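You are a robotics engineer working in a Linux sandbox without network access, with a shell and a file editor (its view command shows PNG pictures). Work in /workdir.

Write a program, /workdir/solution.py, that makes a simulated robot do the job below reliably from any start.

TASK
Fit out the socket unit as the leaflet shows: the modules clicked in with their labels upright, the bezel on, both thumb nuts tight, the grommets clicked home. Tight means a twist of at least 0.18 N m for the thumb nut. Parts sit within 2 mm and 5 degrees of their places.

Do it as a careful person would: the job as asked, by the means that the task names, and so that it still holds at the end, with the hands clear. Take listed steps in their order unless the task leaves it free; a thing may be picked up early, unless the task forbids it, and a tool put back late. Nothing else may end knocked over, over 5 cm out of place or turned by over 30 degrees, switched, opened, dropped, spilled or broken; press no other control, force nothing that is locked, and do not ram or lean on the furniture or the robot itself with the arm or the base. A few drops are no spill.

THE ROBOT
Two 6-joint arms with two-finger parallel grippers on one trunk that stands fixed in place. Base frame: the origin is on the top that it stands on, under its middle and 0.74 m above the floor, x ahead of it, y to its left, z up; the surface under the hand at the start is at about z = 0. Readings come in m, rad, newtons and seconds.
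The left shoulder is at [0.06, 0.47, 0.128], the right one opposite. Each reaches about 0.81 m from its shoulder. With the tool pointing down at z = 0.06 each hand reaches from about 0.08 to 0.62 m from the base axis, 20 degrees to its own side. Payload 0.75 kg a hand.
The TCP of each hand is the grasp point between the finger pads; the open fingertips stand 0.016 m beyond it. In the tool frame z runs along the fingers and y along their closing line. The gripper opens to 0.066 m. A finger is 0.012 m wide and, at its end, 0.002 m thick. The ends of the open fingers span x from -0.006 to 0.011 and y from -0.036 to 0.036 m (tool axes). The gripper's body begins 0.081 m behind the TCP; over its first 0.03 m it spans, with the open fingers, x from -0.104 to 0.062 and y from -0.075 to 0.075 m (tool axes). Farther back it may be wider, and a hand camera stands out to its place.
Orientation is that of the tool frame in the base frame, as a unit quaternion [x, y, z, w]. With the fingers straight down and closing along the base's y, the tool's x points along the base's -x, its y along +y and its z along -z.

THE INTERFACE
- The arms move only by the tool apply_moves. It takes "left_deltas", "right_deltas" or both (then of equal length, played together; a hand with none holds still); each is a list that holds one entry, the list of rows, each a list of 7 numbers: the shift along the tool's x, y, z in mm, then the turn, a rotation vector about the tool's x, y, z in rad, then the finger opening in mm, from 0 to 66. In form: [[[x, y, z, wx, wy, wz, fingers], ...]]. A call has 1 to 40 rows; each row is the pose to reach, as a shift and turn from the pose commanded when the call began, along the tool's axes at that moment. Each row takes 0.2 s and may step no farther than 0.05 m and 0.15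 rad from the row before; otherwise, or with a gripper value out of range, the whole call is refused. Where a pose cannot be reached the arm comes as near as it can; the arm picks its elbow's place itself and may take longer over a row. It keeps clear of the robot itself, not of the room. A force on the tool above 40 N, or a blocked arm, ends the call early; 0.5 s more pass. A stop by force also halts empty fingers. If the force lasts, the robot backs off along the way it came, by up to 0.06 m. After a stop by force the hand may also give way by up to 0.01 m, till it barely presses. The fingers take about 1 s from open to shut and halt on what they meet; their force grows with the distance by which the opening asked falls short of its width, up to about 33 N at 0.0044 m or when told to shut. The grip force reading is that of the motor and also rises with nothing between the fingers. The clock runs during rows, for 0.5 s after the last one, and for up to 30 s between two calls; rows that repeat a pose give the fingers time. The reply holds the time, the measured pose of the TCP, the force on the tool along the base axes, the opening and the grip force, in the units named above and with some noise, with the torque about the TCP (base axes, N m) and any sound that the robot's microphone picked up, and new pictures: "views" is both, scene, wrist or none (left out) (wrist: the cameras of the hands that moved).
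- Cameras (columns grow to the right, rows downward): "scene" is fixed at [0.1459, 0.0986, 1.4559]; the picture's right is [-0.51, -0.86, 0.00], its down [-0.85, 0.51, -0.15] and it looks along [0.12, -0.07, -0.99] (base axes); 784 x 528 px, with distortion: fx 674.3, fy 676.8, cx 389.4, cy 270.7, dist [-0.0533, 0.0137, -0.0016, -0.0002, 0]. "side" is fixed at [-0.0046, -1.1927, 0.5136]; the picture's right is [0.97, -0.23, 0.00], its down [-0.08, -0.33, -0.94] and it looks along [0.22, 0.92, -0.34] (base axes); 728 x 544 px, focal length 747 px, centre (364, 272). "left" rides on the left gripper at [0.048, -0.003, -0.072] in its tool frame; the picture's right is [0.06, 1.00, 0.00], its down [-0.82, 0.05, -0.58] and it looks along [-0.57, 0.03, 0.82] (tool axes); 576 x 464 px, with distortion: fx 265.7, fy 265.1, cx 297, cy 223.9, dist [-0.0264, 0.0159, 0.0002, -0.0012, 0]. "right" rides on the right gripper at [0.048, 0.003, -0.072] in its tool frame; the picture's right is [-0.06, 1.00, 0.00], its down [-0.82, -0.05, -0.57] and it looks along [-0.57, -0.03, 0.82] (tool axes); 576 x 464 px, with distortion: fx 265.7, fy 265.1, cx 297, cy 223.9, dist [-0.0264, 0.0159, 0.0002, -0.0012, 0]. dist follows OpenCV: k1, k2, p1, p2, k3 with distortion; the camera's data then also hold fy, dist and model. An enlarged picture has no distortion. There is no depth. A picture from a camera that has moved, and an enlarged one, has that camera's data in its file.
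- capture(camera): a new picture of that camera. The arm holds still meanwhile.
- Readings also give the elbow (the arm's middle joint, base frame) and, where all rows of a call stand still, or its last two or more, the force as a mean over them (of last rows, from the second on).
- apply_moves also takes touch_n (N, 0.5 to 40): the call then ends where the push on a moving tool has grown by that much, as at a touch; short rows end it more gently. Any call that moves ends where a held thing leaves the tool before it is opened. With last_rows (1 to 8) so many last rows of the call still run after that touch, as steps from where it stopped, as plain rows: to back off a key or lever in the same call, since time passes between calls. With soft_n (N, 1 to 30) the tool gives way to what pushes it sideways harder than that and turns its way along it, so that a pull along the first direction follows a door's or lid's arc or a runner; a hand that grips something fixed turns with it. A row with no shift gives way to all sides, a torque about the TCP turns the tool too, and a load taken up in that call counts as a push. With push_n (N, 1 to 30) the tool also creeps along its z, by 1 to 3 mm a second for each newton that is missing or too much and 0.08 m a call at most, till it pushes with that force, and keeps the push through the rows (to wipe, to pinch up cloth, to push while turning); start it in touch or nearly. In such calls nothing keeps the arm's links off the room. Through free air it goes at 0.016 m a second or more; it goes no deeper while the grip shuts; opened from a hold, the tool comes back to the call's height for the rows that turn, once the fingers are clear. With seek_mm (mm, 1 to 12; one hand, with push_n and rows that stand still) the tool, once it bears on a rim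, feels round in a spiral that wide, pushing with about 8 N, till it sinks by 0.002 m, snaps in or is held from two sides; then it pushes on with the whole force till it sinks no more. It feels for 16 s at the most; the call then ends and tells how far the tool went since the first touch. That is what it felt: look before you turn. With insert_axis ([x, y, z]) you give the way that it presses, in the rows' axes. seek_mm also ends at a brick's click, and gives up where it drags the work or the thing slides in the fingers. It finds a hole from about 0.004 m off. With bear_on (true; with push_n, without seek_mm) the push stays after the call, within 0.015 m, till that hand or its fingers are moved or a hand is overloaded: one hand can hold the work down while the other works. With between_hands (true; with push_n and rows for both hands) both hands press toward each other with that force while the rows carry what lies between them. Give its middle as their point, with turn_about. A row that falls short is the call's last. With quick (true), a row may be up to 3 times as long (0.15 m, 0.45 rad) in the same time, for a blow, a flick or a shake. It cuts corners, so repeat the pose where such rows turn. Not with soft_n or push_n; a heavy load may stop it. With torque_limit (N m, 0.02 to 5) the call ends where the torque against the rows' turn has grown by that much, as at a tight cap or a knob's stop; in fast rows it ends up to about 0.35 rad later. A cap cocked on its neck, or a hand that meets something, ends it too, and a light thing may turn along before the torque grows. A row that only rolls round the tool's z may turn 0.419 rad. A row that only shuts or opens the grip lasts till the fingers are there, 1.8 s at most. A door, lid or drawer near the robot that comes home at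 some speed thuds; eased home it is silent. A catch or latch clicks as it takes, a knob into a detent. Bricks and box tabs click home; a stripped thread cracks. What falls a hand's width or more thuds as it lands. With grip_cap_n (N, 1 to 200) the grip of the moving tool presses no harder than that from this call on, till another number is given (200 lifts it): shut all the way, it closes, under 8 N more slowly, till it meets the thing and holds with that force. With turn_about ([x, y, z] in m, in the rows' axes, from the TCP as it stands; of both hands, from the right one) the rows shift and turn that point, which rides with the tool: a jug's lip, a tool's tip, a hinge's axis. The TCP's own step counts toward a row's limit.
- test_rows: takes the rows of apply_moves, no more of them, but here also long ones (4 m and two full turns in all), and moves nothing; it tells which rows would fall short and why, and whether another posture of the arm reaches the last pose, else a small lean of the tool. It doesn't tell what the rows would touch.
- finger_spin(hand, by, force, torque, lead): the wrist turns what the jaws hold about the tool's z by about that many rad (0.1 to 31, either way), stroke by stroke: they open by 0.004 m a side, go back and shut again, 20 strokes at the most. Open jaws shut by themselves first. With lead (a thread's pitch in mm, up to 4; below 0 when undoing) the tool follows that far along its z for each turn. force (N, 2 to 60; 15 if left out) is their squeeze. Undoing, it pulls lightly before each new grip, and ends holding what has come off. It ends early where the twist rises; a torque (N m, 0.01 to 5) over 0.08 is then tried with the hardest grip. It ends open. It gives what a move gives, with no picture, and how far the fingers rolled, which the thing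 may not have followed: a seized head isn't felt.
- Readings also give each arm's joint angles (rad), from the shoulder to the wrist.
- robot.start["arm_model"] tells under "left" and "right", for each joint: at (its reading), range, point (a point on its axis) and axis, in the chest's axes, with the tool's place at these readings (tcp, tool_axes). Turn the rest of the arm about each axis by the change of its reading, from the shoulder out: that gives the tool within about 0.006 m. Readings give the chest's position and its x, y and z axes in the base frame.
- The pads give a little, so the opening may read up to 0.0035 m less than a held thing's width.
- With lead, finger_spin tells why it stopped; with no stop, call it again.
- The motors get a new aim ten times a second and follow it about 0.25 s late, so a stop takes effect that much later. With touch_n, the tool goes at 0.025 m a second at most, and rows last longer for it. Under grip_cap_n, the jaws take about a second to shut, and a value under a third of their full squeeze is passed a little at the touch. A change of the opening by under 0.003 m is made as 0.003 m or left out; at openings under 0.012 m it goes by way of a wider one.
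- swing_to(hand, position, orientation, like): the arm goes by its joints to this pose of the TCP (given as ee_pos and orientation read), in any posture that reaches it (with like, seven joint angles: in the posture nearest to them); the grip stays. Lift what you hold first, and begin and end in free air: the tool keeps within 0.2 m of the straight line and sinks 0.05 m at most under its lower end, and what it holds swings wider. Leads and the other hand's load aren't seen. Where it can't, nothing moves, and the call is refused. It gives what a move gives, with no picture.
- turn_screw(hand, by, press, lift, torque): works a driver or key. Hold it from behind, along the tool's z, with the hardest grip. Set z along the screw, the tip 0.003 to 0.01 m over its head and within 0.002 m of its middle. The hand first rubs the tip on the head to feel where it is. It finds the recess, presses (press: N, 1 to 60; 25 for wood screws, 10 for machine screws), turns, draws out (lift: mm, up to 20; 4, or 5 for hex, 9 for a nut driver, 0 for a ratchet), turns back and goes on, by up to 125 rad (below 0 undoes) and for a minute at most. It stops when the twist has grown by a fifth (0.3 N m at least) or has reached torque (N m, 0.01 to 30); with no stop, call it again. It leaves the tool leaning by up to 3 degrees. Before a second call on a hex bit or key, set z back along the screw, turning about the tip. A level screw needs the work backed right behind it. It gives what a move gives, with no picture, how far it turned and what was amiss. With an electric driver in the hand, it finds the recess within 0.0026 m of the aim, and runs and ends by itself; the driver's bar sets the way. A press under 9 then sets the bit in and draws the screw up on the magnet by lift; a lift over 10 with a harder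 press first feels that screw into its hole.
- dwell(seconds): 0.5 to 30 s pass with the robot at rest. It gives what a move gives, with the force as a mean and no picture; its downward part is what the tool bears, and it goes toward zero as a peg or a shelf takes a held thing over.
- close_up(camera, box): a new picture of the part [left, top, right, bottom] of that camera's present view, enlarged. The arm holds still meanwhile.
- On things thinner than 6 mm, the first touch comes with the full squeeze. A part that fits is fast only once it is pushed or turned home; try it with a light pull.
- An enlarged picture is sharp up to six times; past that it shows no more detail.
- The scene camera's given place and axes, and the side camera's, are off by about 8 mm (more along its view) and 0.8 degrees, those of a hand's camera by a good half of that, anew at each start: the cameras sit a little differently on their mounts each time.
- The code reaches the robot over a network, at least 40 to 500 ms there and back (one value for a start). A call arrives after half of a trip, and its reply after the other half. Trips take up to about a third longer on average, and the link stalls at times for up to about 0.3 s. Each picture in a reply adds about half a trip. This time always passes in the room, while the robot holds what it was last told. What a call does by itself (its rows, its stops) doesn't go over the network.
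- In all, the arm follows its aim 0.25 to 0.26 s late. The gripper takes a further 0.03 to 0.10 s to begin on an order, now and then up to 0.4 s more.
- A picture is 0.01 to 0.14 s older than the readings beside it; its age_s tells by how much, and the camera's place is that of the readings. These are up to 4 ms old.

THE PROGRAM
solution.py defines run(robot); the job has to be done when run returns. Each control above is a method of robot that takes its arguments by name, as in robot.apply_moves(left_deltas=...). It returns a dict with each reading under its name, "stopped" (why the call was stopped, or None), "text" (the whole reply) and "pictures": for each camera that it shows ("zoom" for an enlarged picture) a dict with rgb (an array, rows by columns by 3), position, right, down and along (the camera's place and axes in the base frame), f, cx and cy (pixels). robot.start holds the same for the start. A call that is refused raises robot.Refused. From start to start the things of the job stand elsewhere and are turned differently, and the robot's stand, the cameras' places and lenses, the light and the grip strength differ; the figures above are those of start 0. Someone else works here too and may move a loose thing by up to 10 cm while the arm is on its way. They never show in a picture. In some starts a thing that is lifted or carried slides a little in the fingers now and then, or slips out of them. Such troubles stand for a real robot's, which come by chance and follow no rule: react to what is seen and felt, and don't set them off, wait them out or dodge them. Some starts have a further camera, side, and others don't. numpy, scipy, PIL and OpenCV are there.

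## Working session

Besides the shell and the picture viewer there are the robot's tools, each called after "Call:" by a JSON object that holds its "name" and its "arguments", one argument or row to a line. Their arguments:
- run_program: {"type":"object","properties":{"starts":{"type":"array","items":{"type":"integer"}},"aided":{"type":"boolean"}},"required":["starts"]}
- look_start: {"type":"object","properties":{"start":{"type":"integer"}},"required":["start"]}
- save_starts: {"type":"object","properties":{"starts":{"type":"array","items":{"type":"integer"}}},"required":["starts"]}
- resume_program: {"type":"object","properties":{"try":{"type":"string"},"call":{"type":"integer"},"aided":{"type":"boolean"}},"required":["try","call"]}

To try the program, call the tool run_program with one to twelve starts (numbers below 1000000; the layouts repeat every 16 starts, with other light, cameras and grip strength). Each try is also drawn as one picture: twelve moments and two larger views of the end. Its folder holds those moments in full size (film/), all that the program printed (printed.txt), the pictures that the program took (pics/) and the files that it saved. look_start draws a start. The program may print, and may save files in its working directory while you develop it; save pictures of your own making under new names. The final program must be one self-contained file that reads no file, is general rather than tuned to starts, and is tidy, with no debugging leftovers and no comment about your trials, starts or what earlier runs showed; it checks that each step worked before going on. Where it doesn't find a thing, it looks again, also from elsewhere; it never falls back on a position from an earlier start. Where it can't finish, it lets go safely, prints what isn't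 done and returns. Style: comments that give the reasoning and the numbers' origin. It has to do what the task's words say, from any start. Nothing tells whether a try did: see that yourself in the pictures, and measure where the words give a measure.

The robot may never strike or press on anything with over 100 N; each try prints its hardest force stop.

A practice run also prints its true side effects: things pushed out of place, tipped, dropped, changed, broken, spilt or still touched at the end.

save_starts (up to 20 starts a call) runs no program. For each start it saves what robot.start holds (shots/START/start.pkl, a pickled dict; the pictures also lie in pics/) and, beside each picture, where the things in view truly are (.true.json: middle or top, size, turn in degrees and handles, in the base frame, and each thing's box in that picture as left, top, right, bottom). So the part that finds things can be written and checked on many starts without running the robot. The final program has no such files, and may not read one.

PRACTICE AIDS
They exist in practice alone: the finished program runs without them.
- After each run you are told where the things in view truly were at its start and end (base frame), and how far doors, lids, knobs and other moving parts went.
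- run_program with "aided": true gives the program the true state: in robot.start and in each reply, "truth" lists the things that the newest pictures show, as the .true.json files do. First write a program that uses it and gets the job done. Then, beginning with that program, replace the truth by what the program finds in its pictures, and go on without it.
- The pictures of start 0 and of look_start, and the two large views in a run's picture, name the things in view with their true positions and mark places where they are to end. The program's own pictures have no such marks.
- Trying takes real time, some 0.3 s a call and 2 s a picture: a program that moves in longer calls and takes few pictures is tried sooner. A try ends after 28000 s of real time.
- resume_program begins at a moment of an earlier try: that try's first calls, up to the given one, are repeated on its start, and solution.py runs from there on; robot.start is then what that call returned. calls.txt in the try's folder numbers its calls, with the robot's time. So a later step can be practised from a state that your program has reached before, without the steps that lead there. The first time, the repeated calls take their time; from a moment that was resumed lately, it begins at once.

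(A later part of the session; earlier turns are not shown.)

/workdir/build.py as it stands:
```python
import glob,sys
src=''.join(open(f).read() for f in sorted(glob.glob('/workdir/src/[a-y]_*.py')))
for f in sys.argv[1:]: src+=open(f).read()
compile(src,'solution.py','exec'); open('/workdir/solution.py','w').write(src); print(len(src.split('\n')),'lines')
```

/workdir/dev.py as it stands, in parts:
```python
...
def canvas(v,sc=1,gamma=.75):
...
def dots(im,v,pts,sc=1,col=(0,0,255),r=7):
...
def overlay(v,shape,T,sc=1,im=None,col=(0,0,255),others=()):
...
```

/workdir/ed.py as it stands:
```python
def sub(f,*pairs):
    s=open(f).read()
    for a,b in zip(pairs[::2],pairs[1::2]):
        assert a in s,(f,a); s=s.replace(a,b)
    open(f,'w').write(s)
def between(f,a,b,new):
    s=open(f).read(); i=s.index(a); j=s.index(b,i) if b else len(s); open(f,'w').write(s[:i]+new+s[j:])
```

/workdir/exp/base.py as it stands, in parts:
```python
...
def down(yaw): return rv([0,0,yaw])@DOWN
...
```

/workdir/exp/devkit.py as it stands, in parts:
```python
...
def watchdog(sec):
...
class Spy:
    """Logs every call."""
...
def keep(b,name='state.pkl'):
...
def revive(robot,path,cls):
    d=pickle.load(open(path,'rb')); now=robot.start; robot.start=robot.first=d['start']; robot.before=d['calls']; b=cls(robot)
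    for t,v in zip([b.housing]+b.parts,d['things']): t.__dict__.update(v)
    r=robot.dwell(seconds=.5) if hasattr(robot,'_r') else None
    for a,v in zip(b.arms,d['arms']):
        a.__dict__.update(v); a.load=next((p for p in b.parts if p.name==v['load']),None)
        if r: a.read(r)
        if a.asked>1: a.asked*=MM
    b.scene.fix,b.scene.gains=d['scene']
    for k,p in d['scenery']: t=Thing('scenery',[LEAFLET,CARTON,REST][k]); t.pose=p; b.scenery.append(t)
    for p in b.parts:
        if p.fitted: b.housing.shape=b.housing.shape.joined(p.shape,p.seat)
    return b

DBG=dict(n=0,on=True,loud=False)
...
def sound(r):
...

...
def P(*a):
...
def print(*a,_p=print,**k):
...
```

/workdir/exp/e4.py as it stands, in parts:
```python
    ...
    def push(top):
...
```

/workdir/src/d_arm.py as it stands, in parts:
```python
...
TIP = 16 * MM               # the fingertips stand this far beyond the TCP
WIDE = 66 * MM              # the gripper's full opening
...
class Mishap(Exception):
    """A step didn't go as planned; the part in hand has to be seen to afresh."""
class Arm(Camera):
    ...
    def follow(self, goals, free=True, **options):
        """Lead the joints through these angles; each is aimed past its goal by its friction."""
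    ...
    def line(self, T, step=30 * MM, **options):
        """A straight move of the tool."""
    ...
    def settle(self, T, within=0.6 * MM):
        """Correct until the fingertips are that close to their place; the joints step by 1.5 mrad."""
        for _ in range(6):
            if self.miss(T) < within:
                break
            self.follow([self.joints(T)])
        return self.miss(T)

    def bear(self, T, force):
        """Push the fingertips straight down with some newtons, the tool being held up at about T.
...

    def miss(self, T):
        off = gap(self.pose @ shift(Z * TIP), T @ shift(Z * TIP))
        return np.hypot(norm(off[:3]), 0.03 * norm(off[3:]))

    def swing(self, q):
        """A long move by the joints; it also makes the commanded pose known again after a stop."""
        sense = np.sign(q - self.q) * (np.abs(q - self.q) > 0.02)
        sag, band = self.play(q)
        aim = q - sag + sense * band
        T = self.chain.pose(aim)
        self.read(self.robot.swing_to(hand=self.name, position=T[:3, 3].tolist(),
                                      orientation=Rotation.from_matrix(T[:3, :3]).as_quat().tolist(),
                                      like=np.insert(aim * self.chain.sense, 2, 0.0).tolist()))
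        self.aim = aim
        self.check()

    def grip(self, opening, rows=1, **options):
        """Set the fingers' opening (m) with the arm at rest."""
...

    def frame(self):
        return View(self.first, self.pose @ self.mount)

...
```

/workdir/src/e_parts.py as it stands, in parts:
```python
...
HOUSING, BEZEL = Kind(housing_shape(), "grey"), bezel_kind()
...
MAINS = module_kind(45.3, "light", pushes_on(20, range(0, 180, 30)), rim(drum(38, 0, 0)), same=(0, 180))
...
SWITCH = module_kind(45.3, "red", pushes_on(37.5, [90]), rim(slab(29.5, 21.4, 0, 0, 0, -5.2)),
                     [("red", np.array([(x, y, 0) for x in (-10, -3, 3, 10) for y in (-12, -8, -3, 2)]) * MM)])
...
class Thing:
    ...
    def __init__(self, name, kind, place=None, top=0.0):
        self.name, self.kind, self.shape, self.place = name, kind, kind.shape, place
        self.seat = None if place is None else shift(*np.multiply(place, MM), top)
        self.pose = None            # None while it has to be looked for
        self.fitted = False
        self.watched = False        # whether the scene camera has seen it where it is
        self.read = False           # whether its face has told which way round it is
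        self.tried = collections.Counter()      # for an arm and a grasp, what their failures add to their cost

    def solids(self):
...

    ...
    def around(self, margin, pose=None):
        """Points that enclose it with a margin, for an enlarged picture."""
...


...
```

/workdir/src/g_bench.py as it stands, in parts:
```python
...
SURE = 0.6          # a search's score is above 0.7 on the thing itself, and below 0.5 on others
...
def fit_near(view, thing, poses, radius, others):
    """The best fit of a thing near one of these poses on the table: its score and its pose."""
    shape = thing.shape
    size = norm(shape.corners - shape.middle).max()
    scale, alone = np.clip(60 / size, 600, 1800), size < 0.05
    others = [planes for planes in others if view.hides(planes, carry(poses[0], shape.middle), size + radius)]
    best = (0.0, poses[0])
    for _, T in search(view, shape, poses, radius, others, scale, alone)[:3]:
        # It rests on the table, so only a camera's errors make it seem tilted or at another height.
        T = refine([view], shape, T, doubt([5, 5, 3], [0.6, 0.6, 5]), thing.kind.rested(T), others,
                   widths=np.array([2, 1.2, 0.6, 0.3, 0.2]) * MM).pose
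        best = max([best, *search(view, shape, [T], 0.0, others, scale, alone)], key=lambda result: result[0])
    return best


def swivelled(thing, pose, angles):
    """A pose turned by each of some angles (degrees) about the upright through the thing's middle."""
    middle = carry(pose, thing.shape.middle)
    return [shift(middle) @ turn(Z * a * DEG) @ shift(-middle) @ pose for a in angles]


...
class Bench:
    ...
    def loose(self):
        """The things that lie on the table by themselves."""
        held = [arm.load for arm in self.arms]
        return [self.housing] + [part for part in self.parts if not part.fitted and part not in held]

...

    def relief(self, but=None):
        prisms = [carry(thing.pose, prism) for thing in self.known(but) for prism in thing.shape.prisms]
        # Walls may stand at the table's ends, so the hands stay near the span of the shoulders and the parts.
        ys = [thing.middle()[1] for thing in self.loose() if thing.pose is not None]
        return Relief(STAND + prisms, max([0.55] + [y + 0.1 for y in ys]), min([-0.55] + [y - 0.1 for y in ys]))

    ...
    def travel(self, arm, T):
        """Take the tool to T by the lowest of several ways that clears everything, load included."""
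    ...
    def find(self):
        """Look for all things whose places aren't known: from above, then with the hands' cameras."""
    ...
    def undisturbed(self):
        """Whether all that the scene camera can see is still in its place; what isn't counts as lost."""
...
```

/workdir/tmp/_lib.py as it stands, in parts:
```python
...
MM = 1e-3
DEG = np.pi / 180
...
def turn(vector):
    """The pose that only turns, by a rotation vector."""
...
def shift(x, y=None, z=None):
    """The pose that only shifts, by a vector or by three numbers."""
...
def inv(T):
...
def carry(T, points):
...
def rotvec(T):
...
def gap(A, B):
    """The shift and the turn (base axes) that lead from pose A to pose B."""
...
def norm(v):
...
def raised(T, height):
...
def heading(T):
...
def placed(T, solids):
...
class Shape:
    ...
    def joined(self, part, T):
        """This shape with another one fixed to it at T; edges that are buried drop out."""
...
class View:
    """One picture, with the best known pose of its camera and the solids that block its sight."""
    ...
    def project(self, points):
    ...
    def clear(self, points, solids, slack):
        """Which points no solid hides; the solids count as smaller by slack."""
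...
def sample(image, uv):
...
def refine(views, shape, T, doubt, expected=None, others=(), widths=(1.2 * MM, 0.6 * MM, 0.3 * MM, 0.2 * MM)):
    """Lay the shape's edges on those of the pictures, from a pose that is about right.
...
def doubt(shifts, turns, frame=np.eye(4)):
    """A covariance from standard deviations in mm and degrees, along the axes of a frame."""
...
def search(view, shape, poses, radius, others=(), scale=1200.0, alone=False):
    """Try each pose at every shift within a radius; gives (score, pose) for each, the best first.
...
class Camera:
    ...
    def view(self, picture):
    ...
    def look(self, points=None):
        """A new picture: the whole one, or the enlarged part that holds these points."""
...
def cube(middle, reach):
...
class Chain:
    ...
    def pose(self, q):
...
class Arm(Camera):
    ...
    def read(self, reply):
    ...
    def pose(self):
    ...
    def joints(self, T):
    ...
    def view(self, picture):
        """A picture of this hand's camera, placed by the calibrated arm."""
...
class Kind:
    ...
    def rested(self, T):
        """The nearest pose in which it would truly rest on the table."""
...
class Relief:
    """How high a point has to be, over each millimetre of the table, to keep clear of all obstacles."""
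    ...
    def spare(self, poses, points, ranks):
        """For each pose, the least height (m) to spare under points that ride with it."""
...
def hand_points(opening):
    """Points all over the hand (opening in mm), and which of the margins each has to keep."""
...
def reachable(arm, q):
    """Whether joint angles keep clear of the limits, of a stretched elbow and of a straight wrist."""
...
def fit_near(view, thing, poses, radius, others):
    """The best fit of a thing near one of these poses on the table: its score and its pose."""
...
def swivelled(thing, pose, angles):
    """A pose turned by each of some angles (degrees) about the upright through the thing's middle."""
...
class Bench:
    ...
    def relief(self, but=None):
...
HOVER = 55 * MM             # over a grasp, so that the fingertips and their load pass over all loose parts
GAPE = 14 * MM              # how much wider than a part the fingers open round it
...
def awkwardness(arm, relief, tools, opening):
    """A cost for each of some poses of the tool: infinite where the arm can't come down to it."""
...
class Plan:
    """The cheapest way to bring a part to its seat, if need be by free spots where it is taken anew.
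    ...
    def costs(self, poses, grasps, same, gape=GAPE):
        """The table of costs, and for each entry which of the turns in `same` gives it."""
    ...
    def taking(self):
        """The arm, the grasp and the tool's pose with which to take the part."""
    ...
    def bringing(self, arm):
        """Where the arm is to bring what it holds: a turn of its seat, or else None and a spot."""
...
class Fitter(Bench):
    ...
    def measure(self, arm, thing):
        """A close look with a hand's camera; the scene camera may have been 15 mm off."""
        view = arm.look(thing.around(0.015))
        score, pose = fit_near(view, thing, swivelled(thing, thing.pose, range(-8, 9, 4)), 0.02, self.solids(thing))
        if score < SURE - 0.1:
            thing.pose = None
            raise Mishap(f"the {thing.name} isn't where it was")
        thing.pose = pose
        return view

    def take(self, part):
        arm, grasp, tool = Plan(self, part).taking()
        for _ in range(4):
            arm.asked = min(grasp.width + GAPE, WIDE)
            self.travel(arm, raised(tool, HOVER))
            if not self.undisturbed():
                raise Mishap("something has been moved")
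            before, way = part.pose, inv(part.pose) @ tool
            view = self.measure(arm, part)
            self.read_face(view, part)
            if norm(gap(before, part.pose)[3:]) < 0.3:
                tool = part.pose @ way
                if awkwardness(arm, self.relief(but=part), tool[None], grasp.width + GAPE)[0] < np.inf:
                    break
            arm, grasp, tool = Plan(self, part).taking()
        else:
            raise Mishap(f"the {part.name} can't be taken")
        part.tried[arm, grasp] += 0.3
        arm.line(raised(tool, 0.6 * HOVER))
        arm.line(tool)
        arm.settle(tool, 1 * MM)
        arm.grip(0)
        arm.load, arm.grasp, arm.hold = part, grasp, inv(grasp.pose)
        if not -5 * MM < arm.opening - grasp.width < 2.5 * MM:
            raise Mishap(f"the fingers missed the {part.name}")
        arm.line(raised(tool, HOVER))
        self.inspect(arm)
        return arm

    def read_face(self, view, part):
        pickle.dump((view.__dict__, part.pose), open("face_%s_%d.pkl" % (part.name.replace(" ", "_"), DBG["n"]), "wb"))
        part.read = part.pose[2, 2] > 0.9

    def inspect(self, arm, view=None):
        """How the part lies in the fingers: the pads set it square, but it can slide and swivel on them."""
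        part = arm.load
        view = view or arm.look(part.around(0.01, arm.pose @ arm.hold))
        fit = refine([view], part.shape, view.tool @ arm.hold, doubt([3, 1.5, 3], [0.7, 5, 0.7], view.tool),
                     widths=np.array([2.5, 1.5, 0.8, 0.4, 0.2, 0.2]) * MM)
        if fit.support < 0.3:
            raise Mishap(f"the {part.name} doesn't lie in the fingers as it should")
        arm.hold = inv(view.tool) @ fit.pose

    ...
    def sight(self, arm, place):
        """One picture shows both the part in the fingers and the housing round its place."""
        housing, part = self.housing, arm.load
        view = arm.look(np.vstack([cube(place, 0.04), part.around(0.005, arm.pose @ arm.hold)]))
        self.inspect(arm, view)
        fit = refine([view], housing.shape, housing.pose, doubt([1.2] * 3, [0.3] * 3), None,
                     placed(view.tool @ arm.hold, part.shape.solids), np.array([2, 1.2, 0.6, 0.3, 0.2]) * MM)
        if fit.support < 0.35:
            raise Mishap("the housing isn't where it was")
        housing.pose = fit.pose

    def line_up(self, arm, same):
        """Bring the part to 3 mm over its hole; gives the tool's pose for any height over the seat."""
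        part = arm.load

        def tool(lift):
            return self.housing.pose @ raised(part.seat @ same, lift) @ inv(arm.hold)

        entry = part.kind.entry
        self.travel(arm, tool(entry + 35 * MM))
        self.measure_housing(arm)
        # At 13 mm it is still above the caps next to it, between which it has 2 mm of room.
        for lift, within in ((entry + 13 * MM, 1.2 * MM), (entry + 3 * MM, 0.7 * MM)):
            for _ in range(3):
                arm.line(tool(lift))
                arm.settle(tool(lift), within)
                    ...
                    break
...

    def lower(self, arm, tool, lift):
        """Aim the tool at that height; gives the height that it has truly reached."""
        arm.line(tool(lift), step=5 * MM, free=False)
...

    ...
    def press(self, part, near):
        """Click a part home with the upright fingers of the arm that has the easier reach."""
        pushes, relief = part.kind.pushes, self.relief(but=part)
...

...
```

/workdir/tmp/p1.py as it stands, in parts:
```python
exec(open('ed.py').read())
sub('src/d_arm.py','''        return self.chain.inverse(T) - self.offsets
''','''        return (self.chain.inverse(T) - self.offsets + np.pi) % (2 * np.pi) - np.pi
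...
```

View /workdir/tmp/o.png

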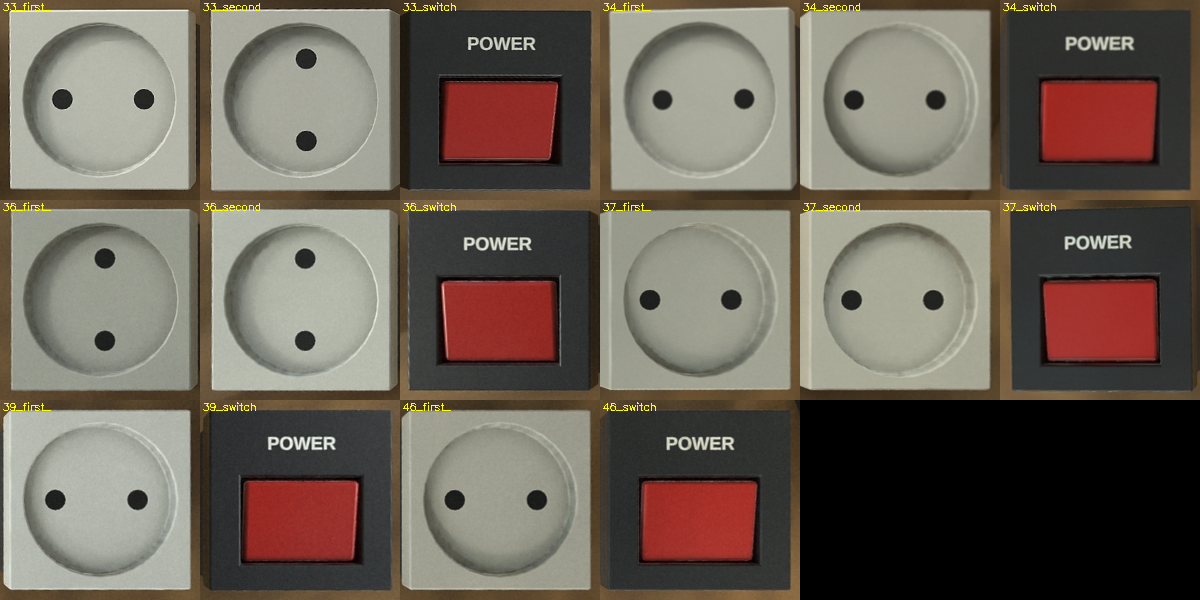

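```bash
cd /workdir && ls runs/015_start39/dbg* | tail -8; ls runs/015_start39/pics | tail -12; cat runs/015_start39/calls.txt | tail -12 | cut -c1-150; python tools_mont.py tmp/o.png 4 1 $(ls runs/015_start39/dbg* | tail -4); cat > tmp/rv.py <<'E'
exec(open('dev.py').read()); exec(open('exp/devkit.py').read().split('DBG=dict')[0])
class Dummy: pass
def load(path): 
    r=Dummy(); r.start=None; return revive(r,path,Fitter)
E
cat > tmp/t1.py <<'E'
exec(open('tmp/rv.py').read())
b=load('runs/015_start46/state.pkl')
for t in b.scenery+b.parts[:2]: print(t.name,t.pose[:3,3],heading(t.pose)/DEG)
p=b.parts[1]; pl=Plan(b,p); print(pl.costs([p.pose],p.kind.grasps,p.kind.same)[0].min(axis=2))
m=pl.relief.maps[2]; im=cv2.applyColorMap(np.clip(m,0,255).astype('u1'),cv2.COLORMAP_JET)[::-1,::-1]; cv2.imwrite('tmp/o2.png',cv2.resize(im,None,fx=.4,fy=.4))
E
timeout 100 python tmp/t1.py
```

```text
runs/015_start39/dbg001.jpg
runs/015_start39/dbg002.jpg
runs/015_start39/dbg003.jpg
runs/015_start39/dbg004.jpg
109_zoom.json
109_zoom.png
110_zoom.json
110_zoom.png
111_zoom.json
111_zoom.png
113_zoom.json
113_zoom.png
116_zoom.json
116_zoom.png
118_zoom.json
118_zoom.png
80 248.7 s close_up
81 249.7 s close_up
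82 250.8 s close_up
83 251.5 s close_up
84 252.1 s close_up
85 252.7 s close_up
86 258.5 s apply_moves
87 258.7 s close_up
88 262.5 s apply_moves
89 262.7 s close_up
90 268.3 s apply_moves
91 268.5 s close_up
scenery [ 0.52 -0.05  0.01] -79.06931911202199
scenery [0.62 0.43 0.11] 86.87955631069656
scenery [ 0.62 -0.43  0.1 ] 92.10631428125221
scenery [ 0.33 -0.05  0.01] -92.03264647820278
first mains module [0.25 0.37 0.04] 8.619794789766274
second mains module [0.51 0.24 0.04] 44.052166317433525
[[inf inf]]
```

View /workdir/tmp/o.png

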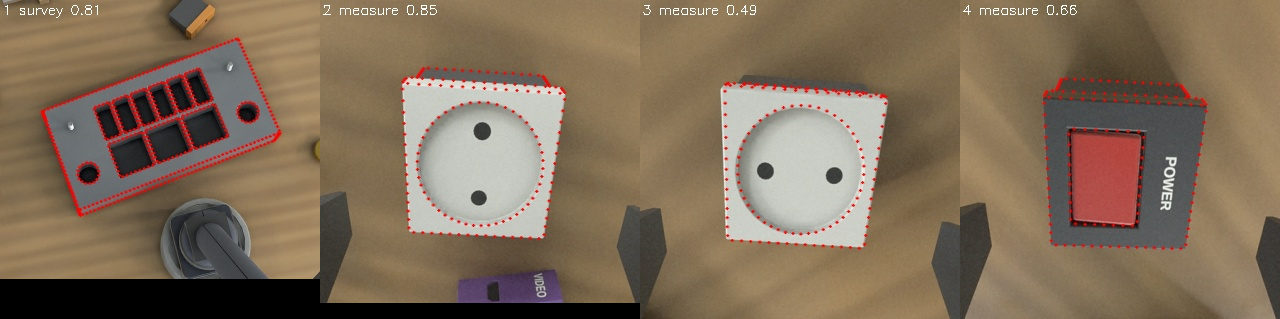

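View /workdir/tmp/o2.png

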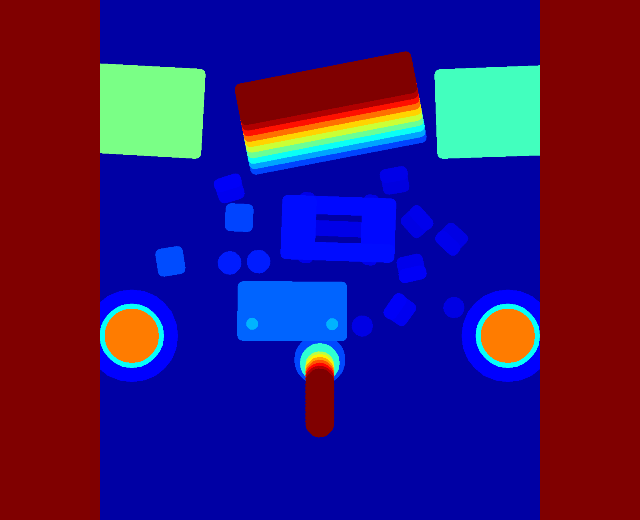

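```bash
cd /workdir && cat > tmp/t2.py <<'E'
exec(open('tmp/rv.py').read())
b=load('runs/015_start46/state.pkl')
v=b.scene.view(b.scene.first); im=canvas(v,2)
for t in b.scenery: dots(im,v,carry(t.pose,t.shape.points),2)
v2=None
if 'side' in b.robot.start['pictures']:
    v2=View(b.robot.start['pictures']['side']); im2=canvas(v2,1)
    for t in b.scenery: dots(im2,v2,carry(t.pose,t.shape.points),1)
    cv2.imwrite('tmp/o2.png',im2)
cv2.imwrite('tmp/o.png',im[:700,:1000]); print(v2 is None)
p=b.parts[1]; pl=Plan(b,p); arm=b.arms[0]
res=[]
for g in p.kind.grasps:
  for s in p.kind.same:
    T=p.pose@s@g.pose; q=arm.joints(T)
    if reachable(arm,q) and T[2,2]<-.42: 
        pts,ranks=hand_points(59); res.append((pl.relief.spare(T[None],pts,ranks)[0],g.yaw,g.lean,g.flip,bool(reachable(arm,arm.joints(raised(T,HOVER))))))
print(sorted(res)[::-1][:8])
E
timeout 100 python tmp/t2.py
```

```text
False
[(np.float32(-0.046925746), 0, 22, 1, True), (np.float32(-0.046925746), 0, -22, 0, True), (np.float32(-0.04788524), 90, 12, 0, True), (np.float32(-0.04788524), 90, -12, 1, True), (np.float32(-0.048662446), 0, 32, 1, True), (np.float32(-0.048662446), 0, 32, 0, True), (np.float32(-0.048662446), 0, -32, 1, True), (np.float32(-0.048662446), 0, -32, 0, True)]
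```

View /workdir/tmp/o.png

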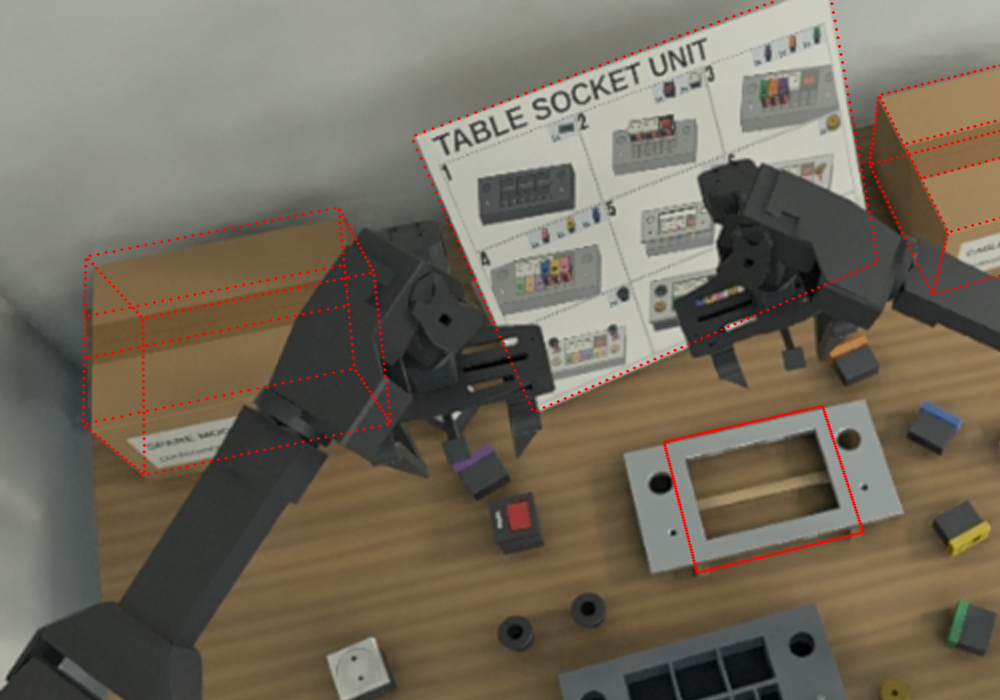

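```bash
cd /workdir && cat >> tmp/t2.py <<'E'
pts,ranks=hand_points(59)
for g in p.kind.grasps:
  for s in p.kind.same:
    T=p.pose@s@g.pose; q=arm.joints(T)
    if abs(g.lean)<=32 and T[2,2]<-.42 and not g.flip:
        W=carry(T,pts); r,c=(np.clip(W[:,k]*1000-Relief.CORNER[k]+.5,0,Relief.SIZE[k]-1).astype(int) for k in(0,1)); sp=W[:,2]*1000-pl.relief.maps[ranks,r,c]; k=sp.argmin()
        print(g.yaw,g.lean,round(s[0,0]),bool(reachable(arm,q)),int(sp[k]),(pts[k]*1000).round(),(W[k]*1000).round())
E
timeout 100 python tmp/t2.py | tail -28
```

```text
0 0 1 True -69 [ 19. -76. -80.] [551. 177. 125.]
0 0 -1 True -69 [-19.  76. -80.] [551. 177. 125.]
0 12 1 True -66 [ 19. -76. -80.] [565. 191. 128.]
0 12 -1 True -90 [ 19.  76. -80.] [563. 188. 128.]
0 -12 1 True -90 [-19. -76. -80.] [563. 188. 128.]
0 -12 -1 True -66 [-19.  76. -80.] [565. 191. 128.]
0 22 1 True -49 [-117.  -24.  -80.] [631. 328.  77.]
0 22 -1 True -67 [ 19.  76. -80.] [551. 177. 127.]
0 -22 1 True -67 [-19. -76. -80.] [551. 177. 127.]
0 -22 -1 True -46 [ 62.  11. -60.] [580. 296.  79.]
0 32 1 True -73 [-117.  -24.  -80.] [635. 332.  52.]
0 32 -1 True -48 [-28.  56. -44.] [510. 165.  68.]
0 -32 1 True -48 [ 28. -56. -44.] [510. 165.  68.]
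0 -32 -1 True -61 [ 62.  22. -60.] [593. 293.  64.]
90 0 1 True -64 [ 62.  22. -60.] [538. 184. 105.]
90 0 -1 True -167 [-117.   16.  -80.] [604. 171. 125.]
90 12 1 True -47 [-24. -52. -32.] [525. 304.  73.]
90 12 -1 True -192 [-117.   16.  -80.] [616. 159.  99.]
90 -12 1 True -114 [ 62. -11. -98.] [578. 191. 128.]
90 -12 -1 True -118 [-117.   16.  -80.] [588. 187. 148.]
90 22 1 True -53 [-24. -52. -32.] [520. 309.  68.]
90 22 -1 True -215 [-117.   -0.  -80.] [611. 141.  76.]
90 -22 1 True -165 [ 62. -22. -85.] [593. 191. 102.]
90 -22 -1 True -53 [ 24.  52. -32.] [520. 309.  68.]
90 32 1 True -67 [-19. -47. -20.] [520. 303.  53.]
90 32 -1 False -240 [-117.   -0.  -80.] [615. 137.  51.]
90 -32 1 False -207 [ 62. -22. -85.] [601. 183.  85.]
90 -32 -1 True -67 [ 19.  47. -20.] [520. 303.  53.]
```

```bash
cd /workdir && cat runs/015_start39/pics/116_zoom.json | head -c 700; cat >> tmp/rv.py <<'E'
def picture(run,n):
    f=glob.glob('%s/pics/%03d_*.png'%(run,n))[0]; d=json.load(open(f[:-4]+'.json')); d['rgb']=cv2.imread(f)[...,::-1].copy(); return d
E
cat > tmp/t3.py <<'E'
exec(open('tmp/rv.py').read())
b=load('runs/015_start39/state.pkl'); p=b.parts[1]; arm=b.arms[0]; arm.opening=.059
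v=arm.view(picture('runs/015_start39',116)); print(p.pose[:3,3]*1000,heading(p.pose)/DEG)
for s,T in search(v,p.shape,swivelled(p,p.pose,range(-8,9,4)),.02,(),1800,True): print(round(s,2),gap(p.pose,T)*1000)
for s,T in search(v,p.shape,swivelled(p,p.kind.rested(p.pose),range(-8,9,4)),.03,(),1800,True): print(round(s,2),gap(p.pose,T)*1000)
s,T=fit_near(v,p,swivelled(p,p.kind.rested(p.pose),range(-8,9,4)),.03,()); print(s,T[:3,3]*1000)
E
timeout 100 python tmp/t3.py
```

```text
{"position": [0.3376, 0.3015, 0.17], "right": [0.6064, 0.795, -0.0155], "down": [0.6497, -0.4842, 0.586], "along": [0.4584, -0.3654, -0.8102], "f": 615.8, "cx": 288.2, "cy": 441.7, "age_s": 0.038}[373.06 275.96  33.84] 141.892997348632
0.81 [-0.63 -0.92  0.    0.    0.    0.  ]
0.73 [ -0.17  -1.24   0.     0.     0.   -69.81]
0.72 [ 0.14 -0.75  0.   -0.   -0.   69.81]
0.61 [ -0.18  -1.2   -0.    -0.    -0.   139.63]
0.6 [   0.15   -0.79   -0.      0.      0.   -139.63]
0.81 [-1.72 -0.37  5.16  3.63 -9.48 -0.  ]
0.74 [ -1.72  -0.37   5.16   3.3   -9.6  -69.81]
0.74 [-0.95 -0.22  5.16  3.96 -9.35 69.81]
0.62 [ -1.27  -0.68   5.16   4.29  -9.21 139.63]
0.61 [  -1.72   -0.37    5.16    2.96   -9.72 -139.63]
0.493499755859375 [372.17 276.04  36.35]
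```

```bash
cd /workdir && cat >> tmp/t3.py <<'E'
T0=search(v,p.shape,swivelled(p,p.kind.rested(p.pose),range(-8,9,4)),.03,(),1800,True)[0][1]
for d in(-.005,0,.005):
  for w in([2,1.2,.6,.3,.2],[1.2,.6,.3,.2],[.7,.4,.2,.2]):
    S=shift(d*v.pose[:3,2])@T0
    f=refine([v],p.shape,S,doubt([5,5,3],[.6,.6,5]),p.kind.rested(S),(),np.array(w)*MM); print(d,w[0],round(f.support,2),round(search(v,p.shape,[f.pose],0.,(),1800,True)[0][0],2),f.pose[:3,3]*1000,rotvec(f.pose@inv(T0))/DEG)
cv2.imwrite('tmp/o.png',np.hstack([overlay(v,p.shape,T0),overlay(v,p.shape,f.pose)]))
E
timeout 100 python tmp/t3.py | tail -9
```

```text
-0.005 2 0.73 0.83 [372.29 275.73  37.57] [-0.09  0.39 -0.04]
-0.005 1.2 0.73 0.83 [372.29 275.74  37.6 ] [-0.09  0.39 -0.05]
-0.005 0.7 0.52 0.72 [370.94 276.52  40.03] [-0.33 -0.25 -0.02]
0 2 0.55 0.5 [372.17 276.04  36.32] [-3.08 -3.57 -0.17]
0 1.2 0.73 0.83 [372.29 275.73  37.57] [-0.09  0.39 -0.03]
0 0.7 0.73 0.84 [372.3  275.74  37.55] [-0.1   0.41 -0.05]
0.005 2 0.55 0.5 [372.16 276.03  36.33] [-3.13 -3.53 -0.16]
0.005 1.2 0.48 0.69 [372.29 275.52  36.18] [-2.33 -2.64  1.03]
0.005 0.7 0.53 0.48 [372.59 274.96  34.72] [-2.45 -2.74  0.21]
```

View /workdir/tmp/o.png

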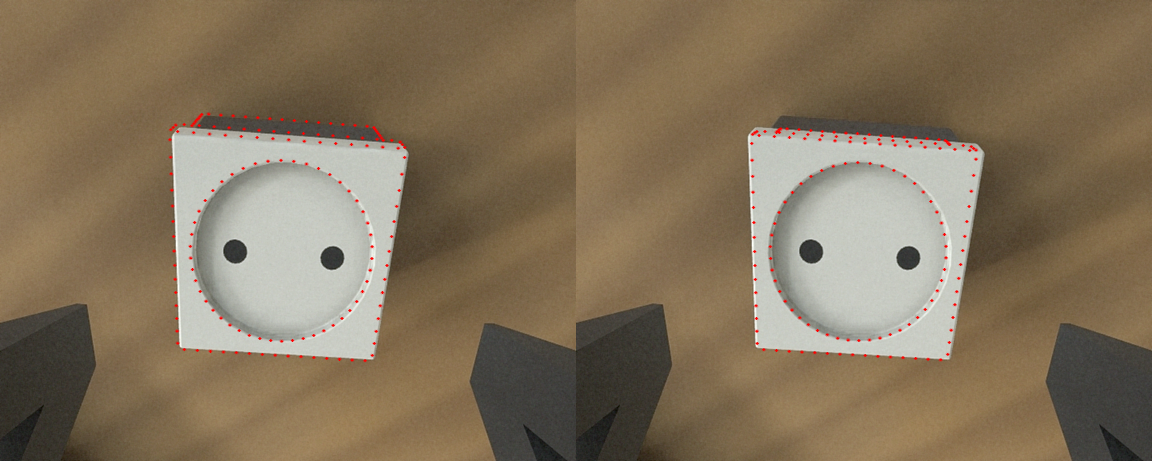

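```bash
cd /workdir && cat > tmp/p2.py <<'E'
exec(open('ed.py').read())
between('src/g_bench.py','''    best = (0.0, poses[0])
''','''def swivelled''','''    found = [T for _, T in search(view, shape, poses, radius, others, scale, alone)[:3]]
    # Edges that lie close together can be mixed up, so narrower rounds from other distances follow.
    starts = [(T, 2) for T in found] + [(shift(depth * MM * view.pose[:3, 2]) @ T, 1)
                                        for T in found[:1] for depth in (0, -3, 3)]
    best = (0.0, poses[0])
    for k, (T, width) in enumerate(starts):
        if k >= len(found) and not 0.35 < best[0] < 0.75:
            break
        # It rests on the table, so only a camera's errors make it seem tilted or at another height.
        tilt = 0.2 if alone else 0.6
        T = refine([view], shape, T, doubt([5, 5, 3], [tilt, tilt, 5]), thing.kind.rested(T), others,
                   widths=np.geomspace(width, 0.2, 5) * MM).pose
        best = max([best, *search(view, shape, [T], 0.0, others, scale, alone)], key=lambda result: result[0])
    return best


''')
sub('src/g_bench.py','if not part.fitted and part not in held]','if part.lift is None and part not in held]')
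sub('src/g_bench.py','''    def relief(self, but=None):''','''    def assembly(self, but=None):
        """The shape of the housing with all that has been put into it."""
        shape = HOUSING.shape
        for part in self.parts:
            if part.lift is not None and part is not but:
                shape = shape.joined(part.shape, raised(part.seat, part.lift))
        return shape

    def relief(self, but=None):''')
sub('src/e_parts.py','''        self.fitted = False
''','''        self.lift = None            # once it has been put into its place: how far it stands over its seat
        self.fitted = False
''')
between('src/d_arm.py','    def miss(self, T):','    def swing','''    def miss(self, T):
        """How far the worst corner of the load or of the fingertips is off; height matters less."""
        points = carry(self.hold, self.load.shape.corners) if self.load else cube(Z * TIP, 0.012)
        return norm((carry(T, points) - carry(self.pose, points)) * (1, 1, 0.4)).max()

''')
sub('src/d_arm.py','Correct until the fingertips are that close to their place','Correct until it is that close to its place')
sub('src/d_arm.py','''    def frame(self):
        return View(self.first, self.pose @ self.mount)''','''    def holds(self):
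        """Whether the shut fingers stand as far apart as the load is wide; the pads give by up to 3.5 mm."""
        return -5 * MM < self.opening - self.grasp.width < 2.5 * MM

    def frame(self):
        return View(self.first, self.pose @ self.mount)''')
E
python tmp/p2.py && cat > src/i_do.py <<'E'


# ---------------------------------------------------------------- handling the parts

def read_face(view, part):
    """Turn an upright module's pose the way its face shows; the outline alone doesn't tell."""
    def tones(x, y, size_x, size_y, z=0):
        grid = np.stack(np.meshgrid(x + size_x * np.linspace(-0.5, 0.5, 25), y + size_y * np.linspace(-0.5, 0.5, 25), [z]), axis=-1)
        return sample(view.tones(), view.project(carry(part.pose, grid[:, :, 0] * MM))).mean(axis=-1)

    if part.kind is MAINS:
        # The pin holes lie 10 mm from the middle, 4 mm down in the recess, and belong along x.
        along, across = (tones(x, y, 4, 4, -4).mean() + tones(-x, -y, 4, 4, -4).mean() for x, y in ((10, 0), (0, 10)))
        part.pose = part.pose @ turn(Z * (across < along) * np.pi / 2)
    elif part.name.endswith("module") and part.kind is not SWITCH:
        pickle.dump((view.__dict__, part.pose), open("face_%s_%d.pkl" % (part.name.replace(" ", "_"), DBG["n"]), "wb"))
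    part.read = True


class Handler(Bench):
    """Takes parts up and sets them down."""

    def measure(self, arm, thing):
        """A close look with a hand's camera; the scene camera may have been 15 mm off."""
        view = arm.look(thing.around(0.015))
        poses = swivelled(thing, thing.kind.rested(thing.pose), range(-8, 9, 4))
        score, pose = fit_near(view, thing, poses, 0.02, self.solids(thing))
        if score < SURE - 0.1:
            thing.pose = None
            raise Mishap(f"the {thing.name} isn't where it was")
        thing.pose = pose
        if pose[2, 2] > 0.9:
            read_face(view, thing)

    def take(self, part):
        arm, grasp, tool = Plan(self, part).taking()
        for _ in range(4):
            arm.asked = min(grasp.width + GAPE, WIDE)
            self.travel(arm, raised(tool, HOVER))
            if not self.undisturbed():
                raise Mishap("something has been moved")
            before, way = part.pose, inv(part.pose) @ tool
            self.measure(arm, part)
            if norm(gap(before, part.pose)[3:]) < 0.3:
                tool = part.pose @ way
                if awkwardness(arm, self.relief(but=part), tool[None], grasp.width + GAPE)[0] < np.inf:
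                    break
            arm, grasp, tool = Plan(self, part).taking()
        else:
            raise Mishap(f"the {part.name} can't be taken")
        part.tried[arm, grasp] += 0.3
        arm.line(raised(tool, 0.6 * HOVER))
        arm.line(tool)
        arm.settle(tool, 1.2 * MM)
        arm.grip(0)
        arm.load, arm.grasp, arm.hold = part, grasp, inv(grasp.pose)
        P('   grip', arm.opening, grasp.width)
        if not arm.holds():
            raise Mishap(f"the fingers missed the {part.name}")
        arm.line(raised(tool, HOVER))
        self.inspect(arm)
        return arm

    def inspect(self, arm, view=None):
        """How the part lies in the fingers: the pads set it square, but it can slide and swivel on them."""
        part = arm.load
        view = view or arm.look(part.around(0.01, arm.pose @ arm.hold))
        fit = refine([view], part.shape, view.tool @ arm.hold, doubt([3, 1.5, 3], [0.7, 5, 0.7], view.tool),
                     widths=np.array([2.5, 1.5, 0.8, 0.4, 0.2, 0.2]) * MM)
        if fit.support < 0.3:
            raise Mishap(f"the {part.name} doesn't lie in the fingers as it should")
        arm.hold = inv(view.tool) @ fit.pose

    def release(self, arm, gape):
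        arm.load.pose, arm.load = arm.pose @ arm.hold, None
        arm.grip(arm.grasp.width + gape)

    def set_down(self, arm, spot):
        part = arm.load
        self.travel(arm, raised(spot, HOVER) @ inv(arm.hold))
        self.inspect(arm)
        tool = spot @ inv(arm.hold)
        arm.line(raised(tool, 8 * MM))
        arm.settle(raised(tool, 8 * MM), 1.5 * MM)
        # Aimed 4 mm into the table, the soft arm sets it down with some 4 N, even if the height is a little off.
        arm.line(raised(tool, -4 * MM), step=6 * MM, free=False)
        P('   set down', gap(tool, arm.pose) * 1000, arm.force)
        self.release(arm, GAPE)
        part.pose = part.kind.rested(part.pose)
        arm.line(raised(tool, HOVER))


class Fitter(Handler):
    """Fits the parts one by one."""

    def measure_housing(self, arm):
        view, housing, others = arm.look(), self.housing, ()
        if arm.load:
            self.inspect(arm, view)
            others = placed(view.tool @ arm.hold, arm.load.shape.solids)
        score, pose = fit_near(view, housing, swivelled(housing, housing.pose, (0, -2, 2)), 0.012, others)
        if score < SURE - 0.15:
            housing.pose = None
            raise Mishap("the housing isn't where it was")
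        housing.pose = pose

    def sight(self, arm):
        """One picture shows both the part in the fingers and the housing round its place."""
        housing, part = self.housing, arm.load
        place = (housing.pose @ part.seat)[:3, 3]
        view = arm.look(np.vstack([cube(place, 0.04), part.around(0.005, arm.pose @ arm.hold)]))
        self.inspect(arm, view)
        fit = refine([view], housing.shape, housing.pose, doubt([1.2] * 3, [0.3] * 3), None,
                     placed(view.tool @ arm.hold, part.shape.solids), np.array([2, 1.2, 0.6, 0.3, 0.2]) * MM)
        if fit.support < 0.35:
            raise Mishap("the housing isn't where it was")
        housing.pose = fit.pose

    def line_up(self, arm, same):
        """Bring the part to 3 mm over its hole; gives the tool's pose for any height over the seat."""
        seat, entry = arm.load.seat @ same, arm.load.kind.entry

        def tool(lift):
            return self.housing.pose @ raised(seat, lift) @ inv(arm.hold)

        self.travel(arm, tool(entry + 35 * MM))
        self.measure_housing(arm)
        # At 13 mm it is still above the caps next to it, between which it has 2 mm of room.
        for lift, within in ((entry + 13 * MM, 1.5 * MM), (entry + 3 * MM, 0.7 * MM)):
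            for _ in range(3):
                arm.line(tool(lift))
                arm.settle(tool(lift), within)
                self.sight(arm)
                if arm.miss(tool(lift)) < within + 1 * MM:
                    break
            P('   lined', lift, arm.settle(tool(lift), within))
        return tool

    def lower(self, arm, tool, lift):
        """Aim the tool at that height; gives the height that it has truly reached."""
        arm.line(tool(lift), step=5 * MM, free=False)
        P('   lower', lift, gap(tool(0), arm.pose) * 1000, arm.force)
        return gap(tool(0), arm.pose)[2]

    def lodge(self, part, lift):
        part.lift = lift
        self.housing.shape = self.assembly()

    def plug_in(self, arm, same):
        part = arm.load
        entry = part.kind.entry
        tool = self.line_up(arm, same)
        if self.lower(arm, tool, entry - 8 * MM) > entry - 3 * MM:
            raise Mishap(f"the {part.name} met the rim of its place")
        lift = self.lower(arm, tool, 11 * MM)
        self.release(arm, 8 * MM)
        part.seat = part.seat @ same
        self.lodge(part, lift)
        arm.line(tool(lift + 35 * MM))

    def proud(self, arm, part):
        """Look how far a part that has been put in stands over its seat."""
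        seat = self.housing.pose @ part.seat
        view = arm.look(part.around(0.02, seat))
        others = placed(self.housing.pose, self.assembly(but=part).solids)
        fits = [refine([view], part.shape, raised(seat, lift * MM), doubt([0.7, 0.7, 3], [1, 1, 1]), None, others,
                       np.array([1.5, 0.8, 0.4, 0.2]) * MM) for lift in (0, 5, 11)]
        P('   proud', [(round(f.support, 2), round(gap(seat, f.pose)[2] * 1000, 1)) for f in fits])
        self.lodge(part, gap(seat, max(fits, key=lambda fit: fit.support).pose)[2])
        return part.lift

    def press(self, part):
        """Click a part home with the upright fingers of the arm that has the easier reach."""
        pushes, relief = part.kind.pushes, self.relief()
        tools = self.housing.pose @ raised(part.seat, part.lift + 8 * MM) @ np.array([push.pose for push in pushes])
        costs = [awkwardness(arm, relief, tools, pushes[0].width) + 0.5 * norm(arm.pose[:3, 3] - tools[0, :3, 3])
                 + 0.1 * np.abs(arm.joints(tools)[:, 5] - arm.q[5])
                 + 10 * max(norm((tools[0, :3, 3] - arm.chain.shoulder)[:2]) - 0.45, 0) for arm in self.arms]
        a, k = np.unravel_index(np.argmin(costs), np.shape(costs))
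        arm = self.arms[a]

        def tool(lift):
            return self.housing.pose @ raised(part.seat, lift) @ pushes[k].pose

        arm.asked = pushes[k].width
        self.travel(arm, tool(70 * MM))
        self.measure_housing(arm)
        lift = self.proud(arm, part)
        arm.line(tool(lift + 5 * MM))
        arm.settle(tool(lift + 5 * MM), 1 * MM)
        self.lower(arm, tool, lift - 3 * MM)
        for force in (14, 18, 22, 26, 30, 34):
            arm.bear(tool(gap(tool(0), arm.pose)[2]), force)
            P('   press', arm.name, force, gap(tool(0), arm.pose) * 1000, arm.force, sound(arm.reply))
            if "snap" in arm.reply["text"] or arm.force[2] > 33:
                break
        arm.line(tool(70 * MM))
        self.measure_housing(arm)
        part.fitted = self.proud(arm, part) < 1.8 * MM

    def advance(self, part):
        """The next step for this part, from where it now is."""
        self.find()
        arm = next((arm for arm in self.arms if arm.load is part), None)
        for thing in (self.housing, part):
            if thing.pose is None:
                raise Mishap(f"the {thing.name} wasn't found")
        if part.lift is not None:
            return self.press(part)
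        arm = arm or self.take(part)
        same, spot = Plan(self, part).bringing(arm)
        P(part.name, arm.name, arm.grasp.yaw, arm.grasp.lean, arm.grasp.flip, None if spot is None else spot[:3, 3])
        if spot is None:
            self.plug_in(arm, same)
        else:
            self.set_down(arm, spot)

    def recover(self):
        """After a mishap: feel what the hands still hold, and lift them clear."""
        for arm in self.arms:
            if arm.load:
                arm.grip(0)
                if not arm.holds():
                    arm.load.pose, arm.load = None, None
                    arm.grip(arm.grasp.width + GAPE)
            if arm.pose[2, 3] < 0.13:
                arm.line(raised(arm.pose, 45 * MM))

    def fit(self, part):
        for _ in range(8):
            try:
                self.advance(part)
            except (Mishap, self.robot.Refused) as mishap:
                print(f"Trying anew: {mishap}.")
                self.recover()
            if part.fitted:
                break
E
python - <<'E'
exec(open('/workdir/ed.py').read())
sub('/workdir/exp/devkit.py','''    for p in b.parts:
        if p.fitted: b.housing.shape=b.housing.shape.joined(p.shape,p.seat)
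''','''    b.housing.shape=b.assembly()
''')
E
cat > exp/e3.py <<'E'
def run(robot):
    watchdog(2400); robot=Spy(robot); DBG['quiet']=True; t0=time.time()
    b=revive(robot,'/workdir/runs/008_start16/state.pkl',Fitter)
    try:
        for k,p in enumerate(b.parts[:9]):
            b.fit(p); keep(b,'state%d.pkl'%k); print('DONE',p.name,p.fitted,len(robot.log)+robot.before,round(time.time()-t0))
            if not p.fitted: break
    finally: pickle.dump(robot.log,open('log.pkl','wb'))
E
python build.py exp/devkit.py exp/e3.py
```

```text
1813 lines
```

Call:
{"name": "resume_program", "arguments": {
  "try": "008_start16",
  "call": 83,
  "aided": true
}}

```text
start 16: the program ran to its end; ended at 1307 s after 678 calls; force stops 0; side effects: none; picture: runs/016_start16/film.png
truly, at the start (base frame, m): socket unit housing middle [0.206, -0.048, 0.033], turned 140.0 degrees; bezel middle [0.458, 0.002, 0.019], turned -80.0 degrees; mains socket module middle [0.275, 0.257, 0.02], turned -133.0 degrees; mains socket module middle [0.38, 0.399, 0.02], turned -103.0 degrees; switch module middle [0.354, 0.246, 0.02], turned 59.0 degrees; charging module middle [0.387, -0.336, 0.011], turned -89.0 degrees; laptop module middle [0.476, -0.189, 0.011], turned 85.0 degrees; video module middle [0.458, 0.206, 0.011], turned -99.0 degrees; network module middle [0.241, -0.355, 0.011], turned 166.0 degrees; network module middle [0.248, -0.265, 0.011], turned -1.0 degrees; audio module middle [0.463, -0.319, 0.011], turned -67.0 degrees; thumb nut middle [0.127, -0.274, 0.007], turned 79.0 degrees; cable grommet middle [0.527, 0.295, 0.014], turned -19.0 degrees; thumb nut middle [0.42, -0.388, 0.007], turned 173.0 degrees; cable grommet middle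 [0.294, 0.121, 0.014], turned 79.0 degrees; bezel rest middle [0.458, 0.002, 0.007], turned -80.0 degrees
truly, at the end (base frame, m): socket unit housing middle [0.206, -0.048, 0.033], turned 140.0 degrees; bezel middle [0.458, 0.002, 0.019], turned -80.0 degrees; mains socket module middle [0.227, -0.096, 0.035], turned 140.0 degrees; mains socket module middle [0.191, -0.067, 0.035], turned 140.0 degrees; switch module middle [0.156, -0.037, 0.035], turned 140.0 degrees; charging module middle [0.266, -0.067, 0.035], turned -40.0 degrees; laptop module middle [0.248, -0.052, 0.035], turned -40.0 degrees; video module middle [0.23, -0.038, 0.035], turned -40.0 degrees; network module middle [0.212, -0.023, 0.035], turned -40.0 degrees; network module middle [0.195, -0.008, 0.035], turned -40.0 degrees; audio module middle [0.177, 0.006, 0.035], turned -40.0 degrees; thumb nut middle [0.127, -0.274, 0.007], turned 79.0 degrees; cable grommet middle [0.527, 0.295, 0.014], turned -19.0 degrees; thumb nut middle [0.42, -0.388, 0.007], turned 173.0 degrees; cable grommet middle [0.294, 0.121, 0.014], turned 79.0 degrees; bezel rest middle [0.458, 0.002, 0.007], turned -80.0 degrees
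```

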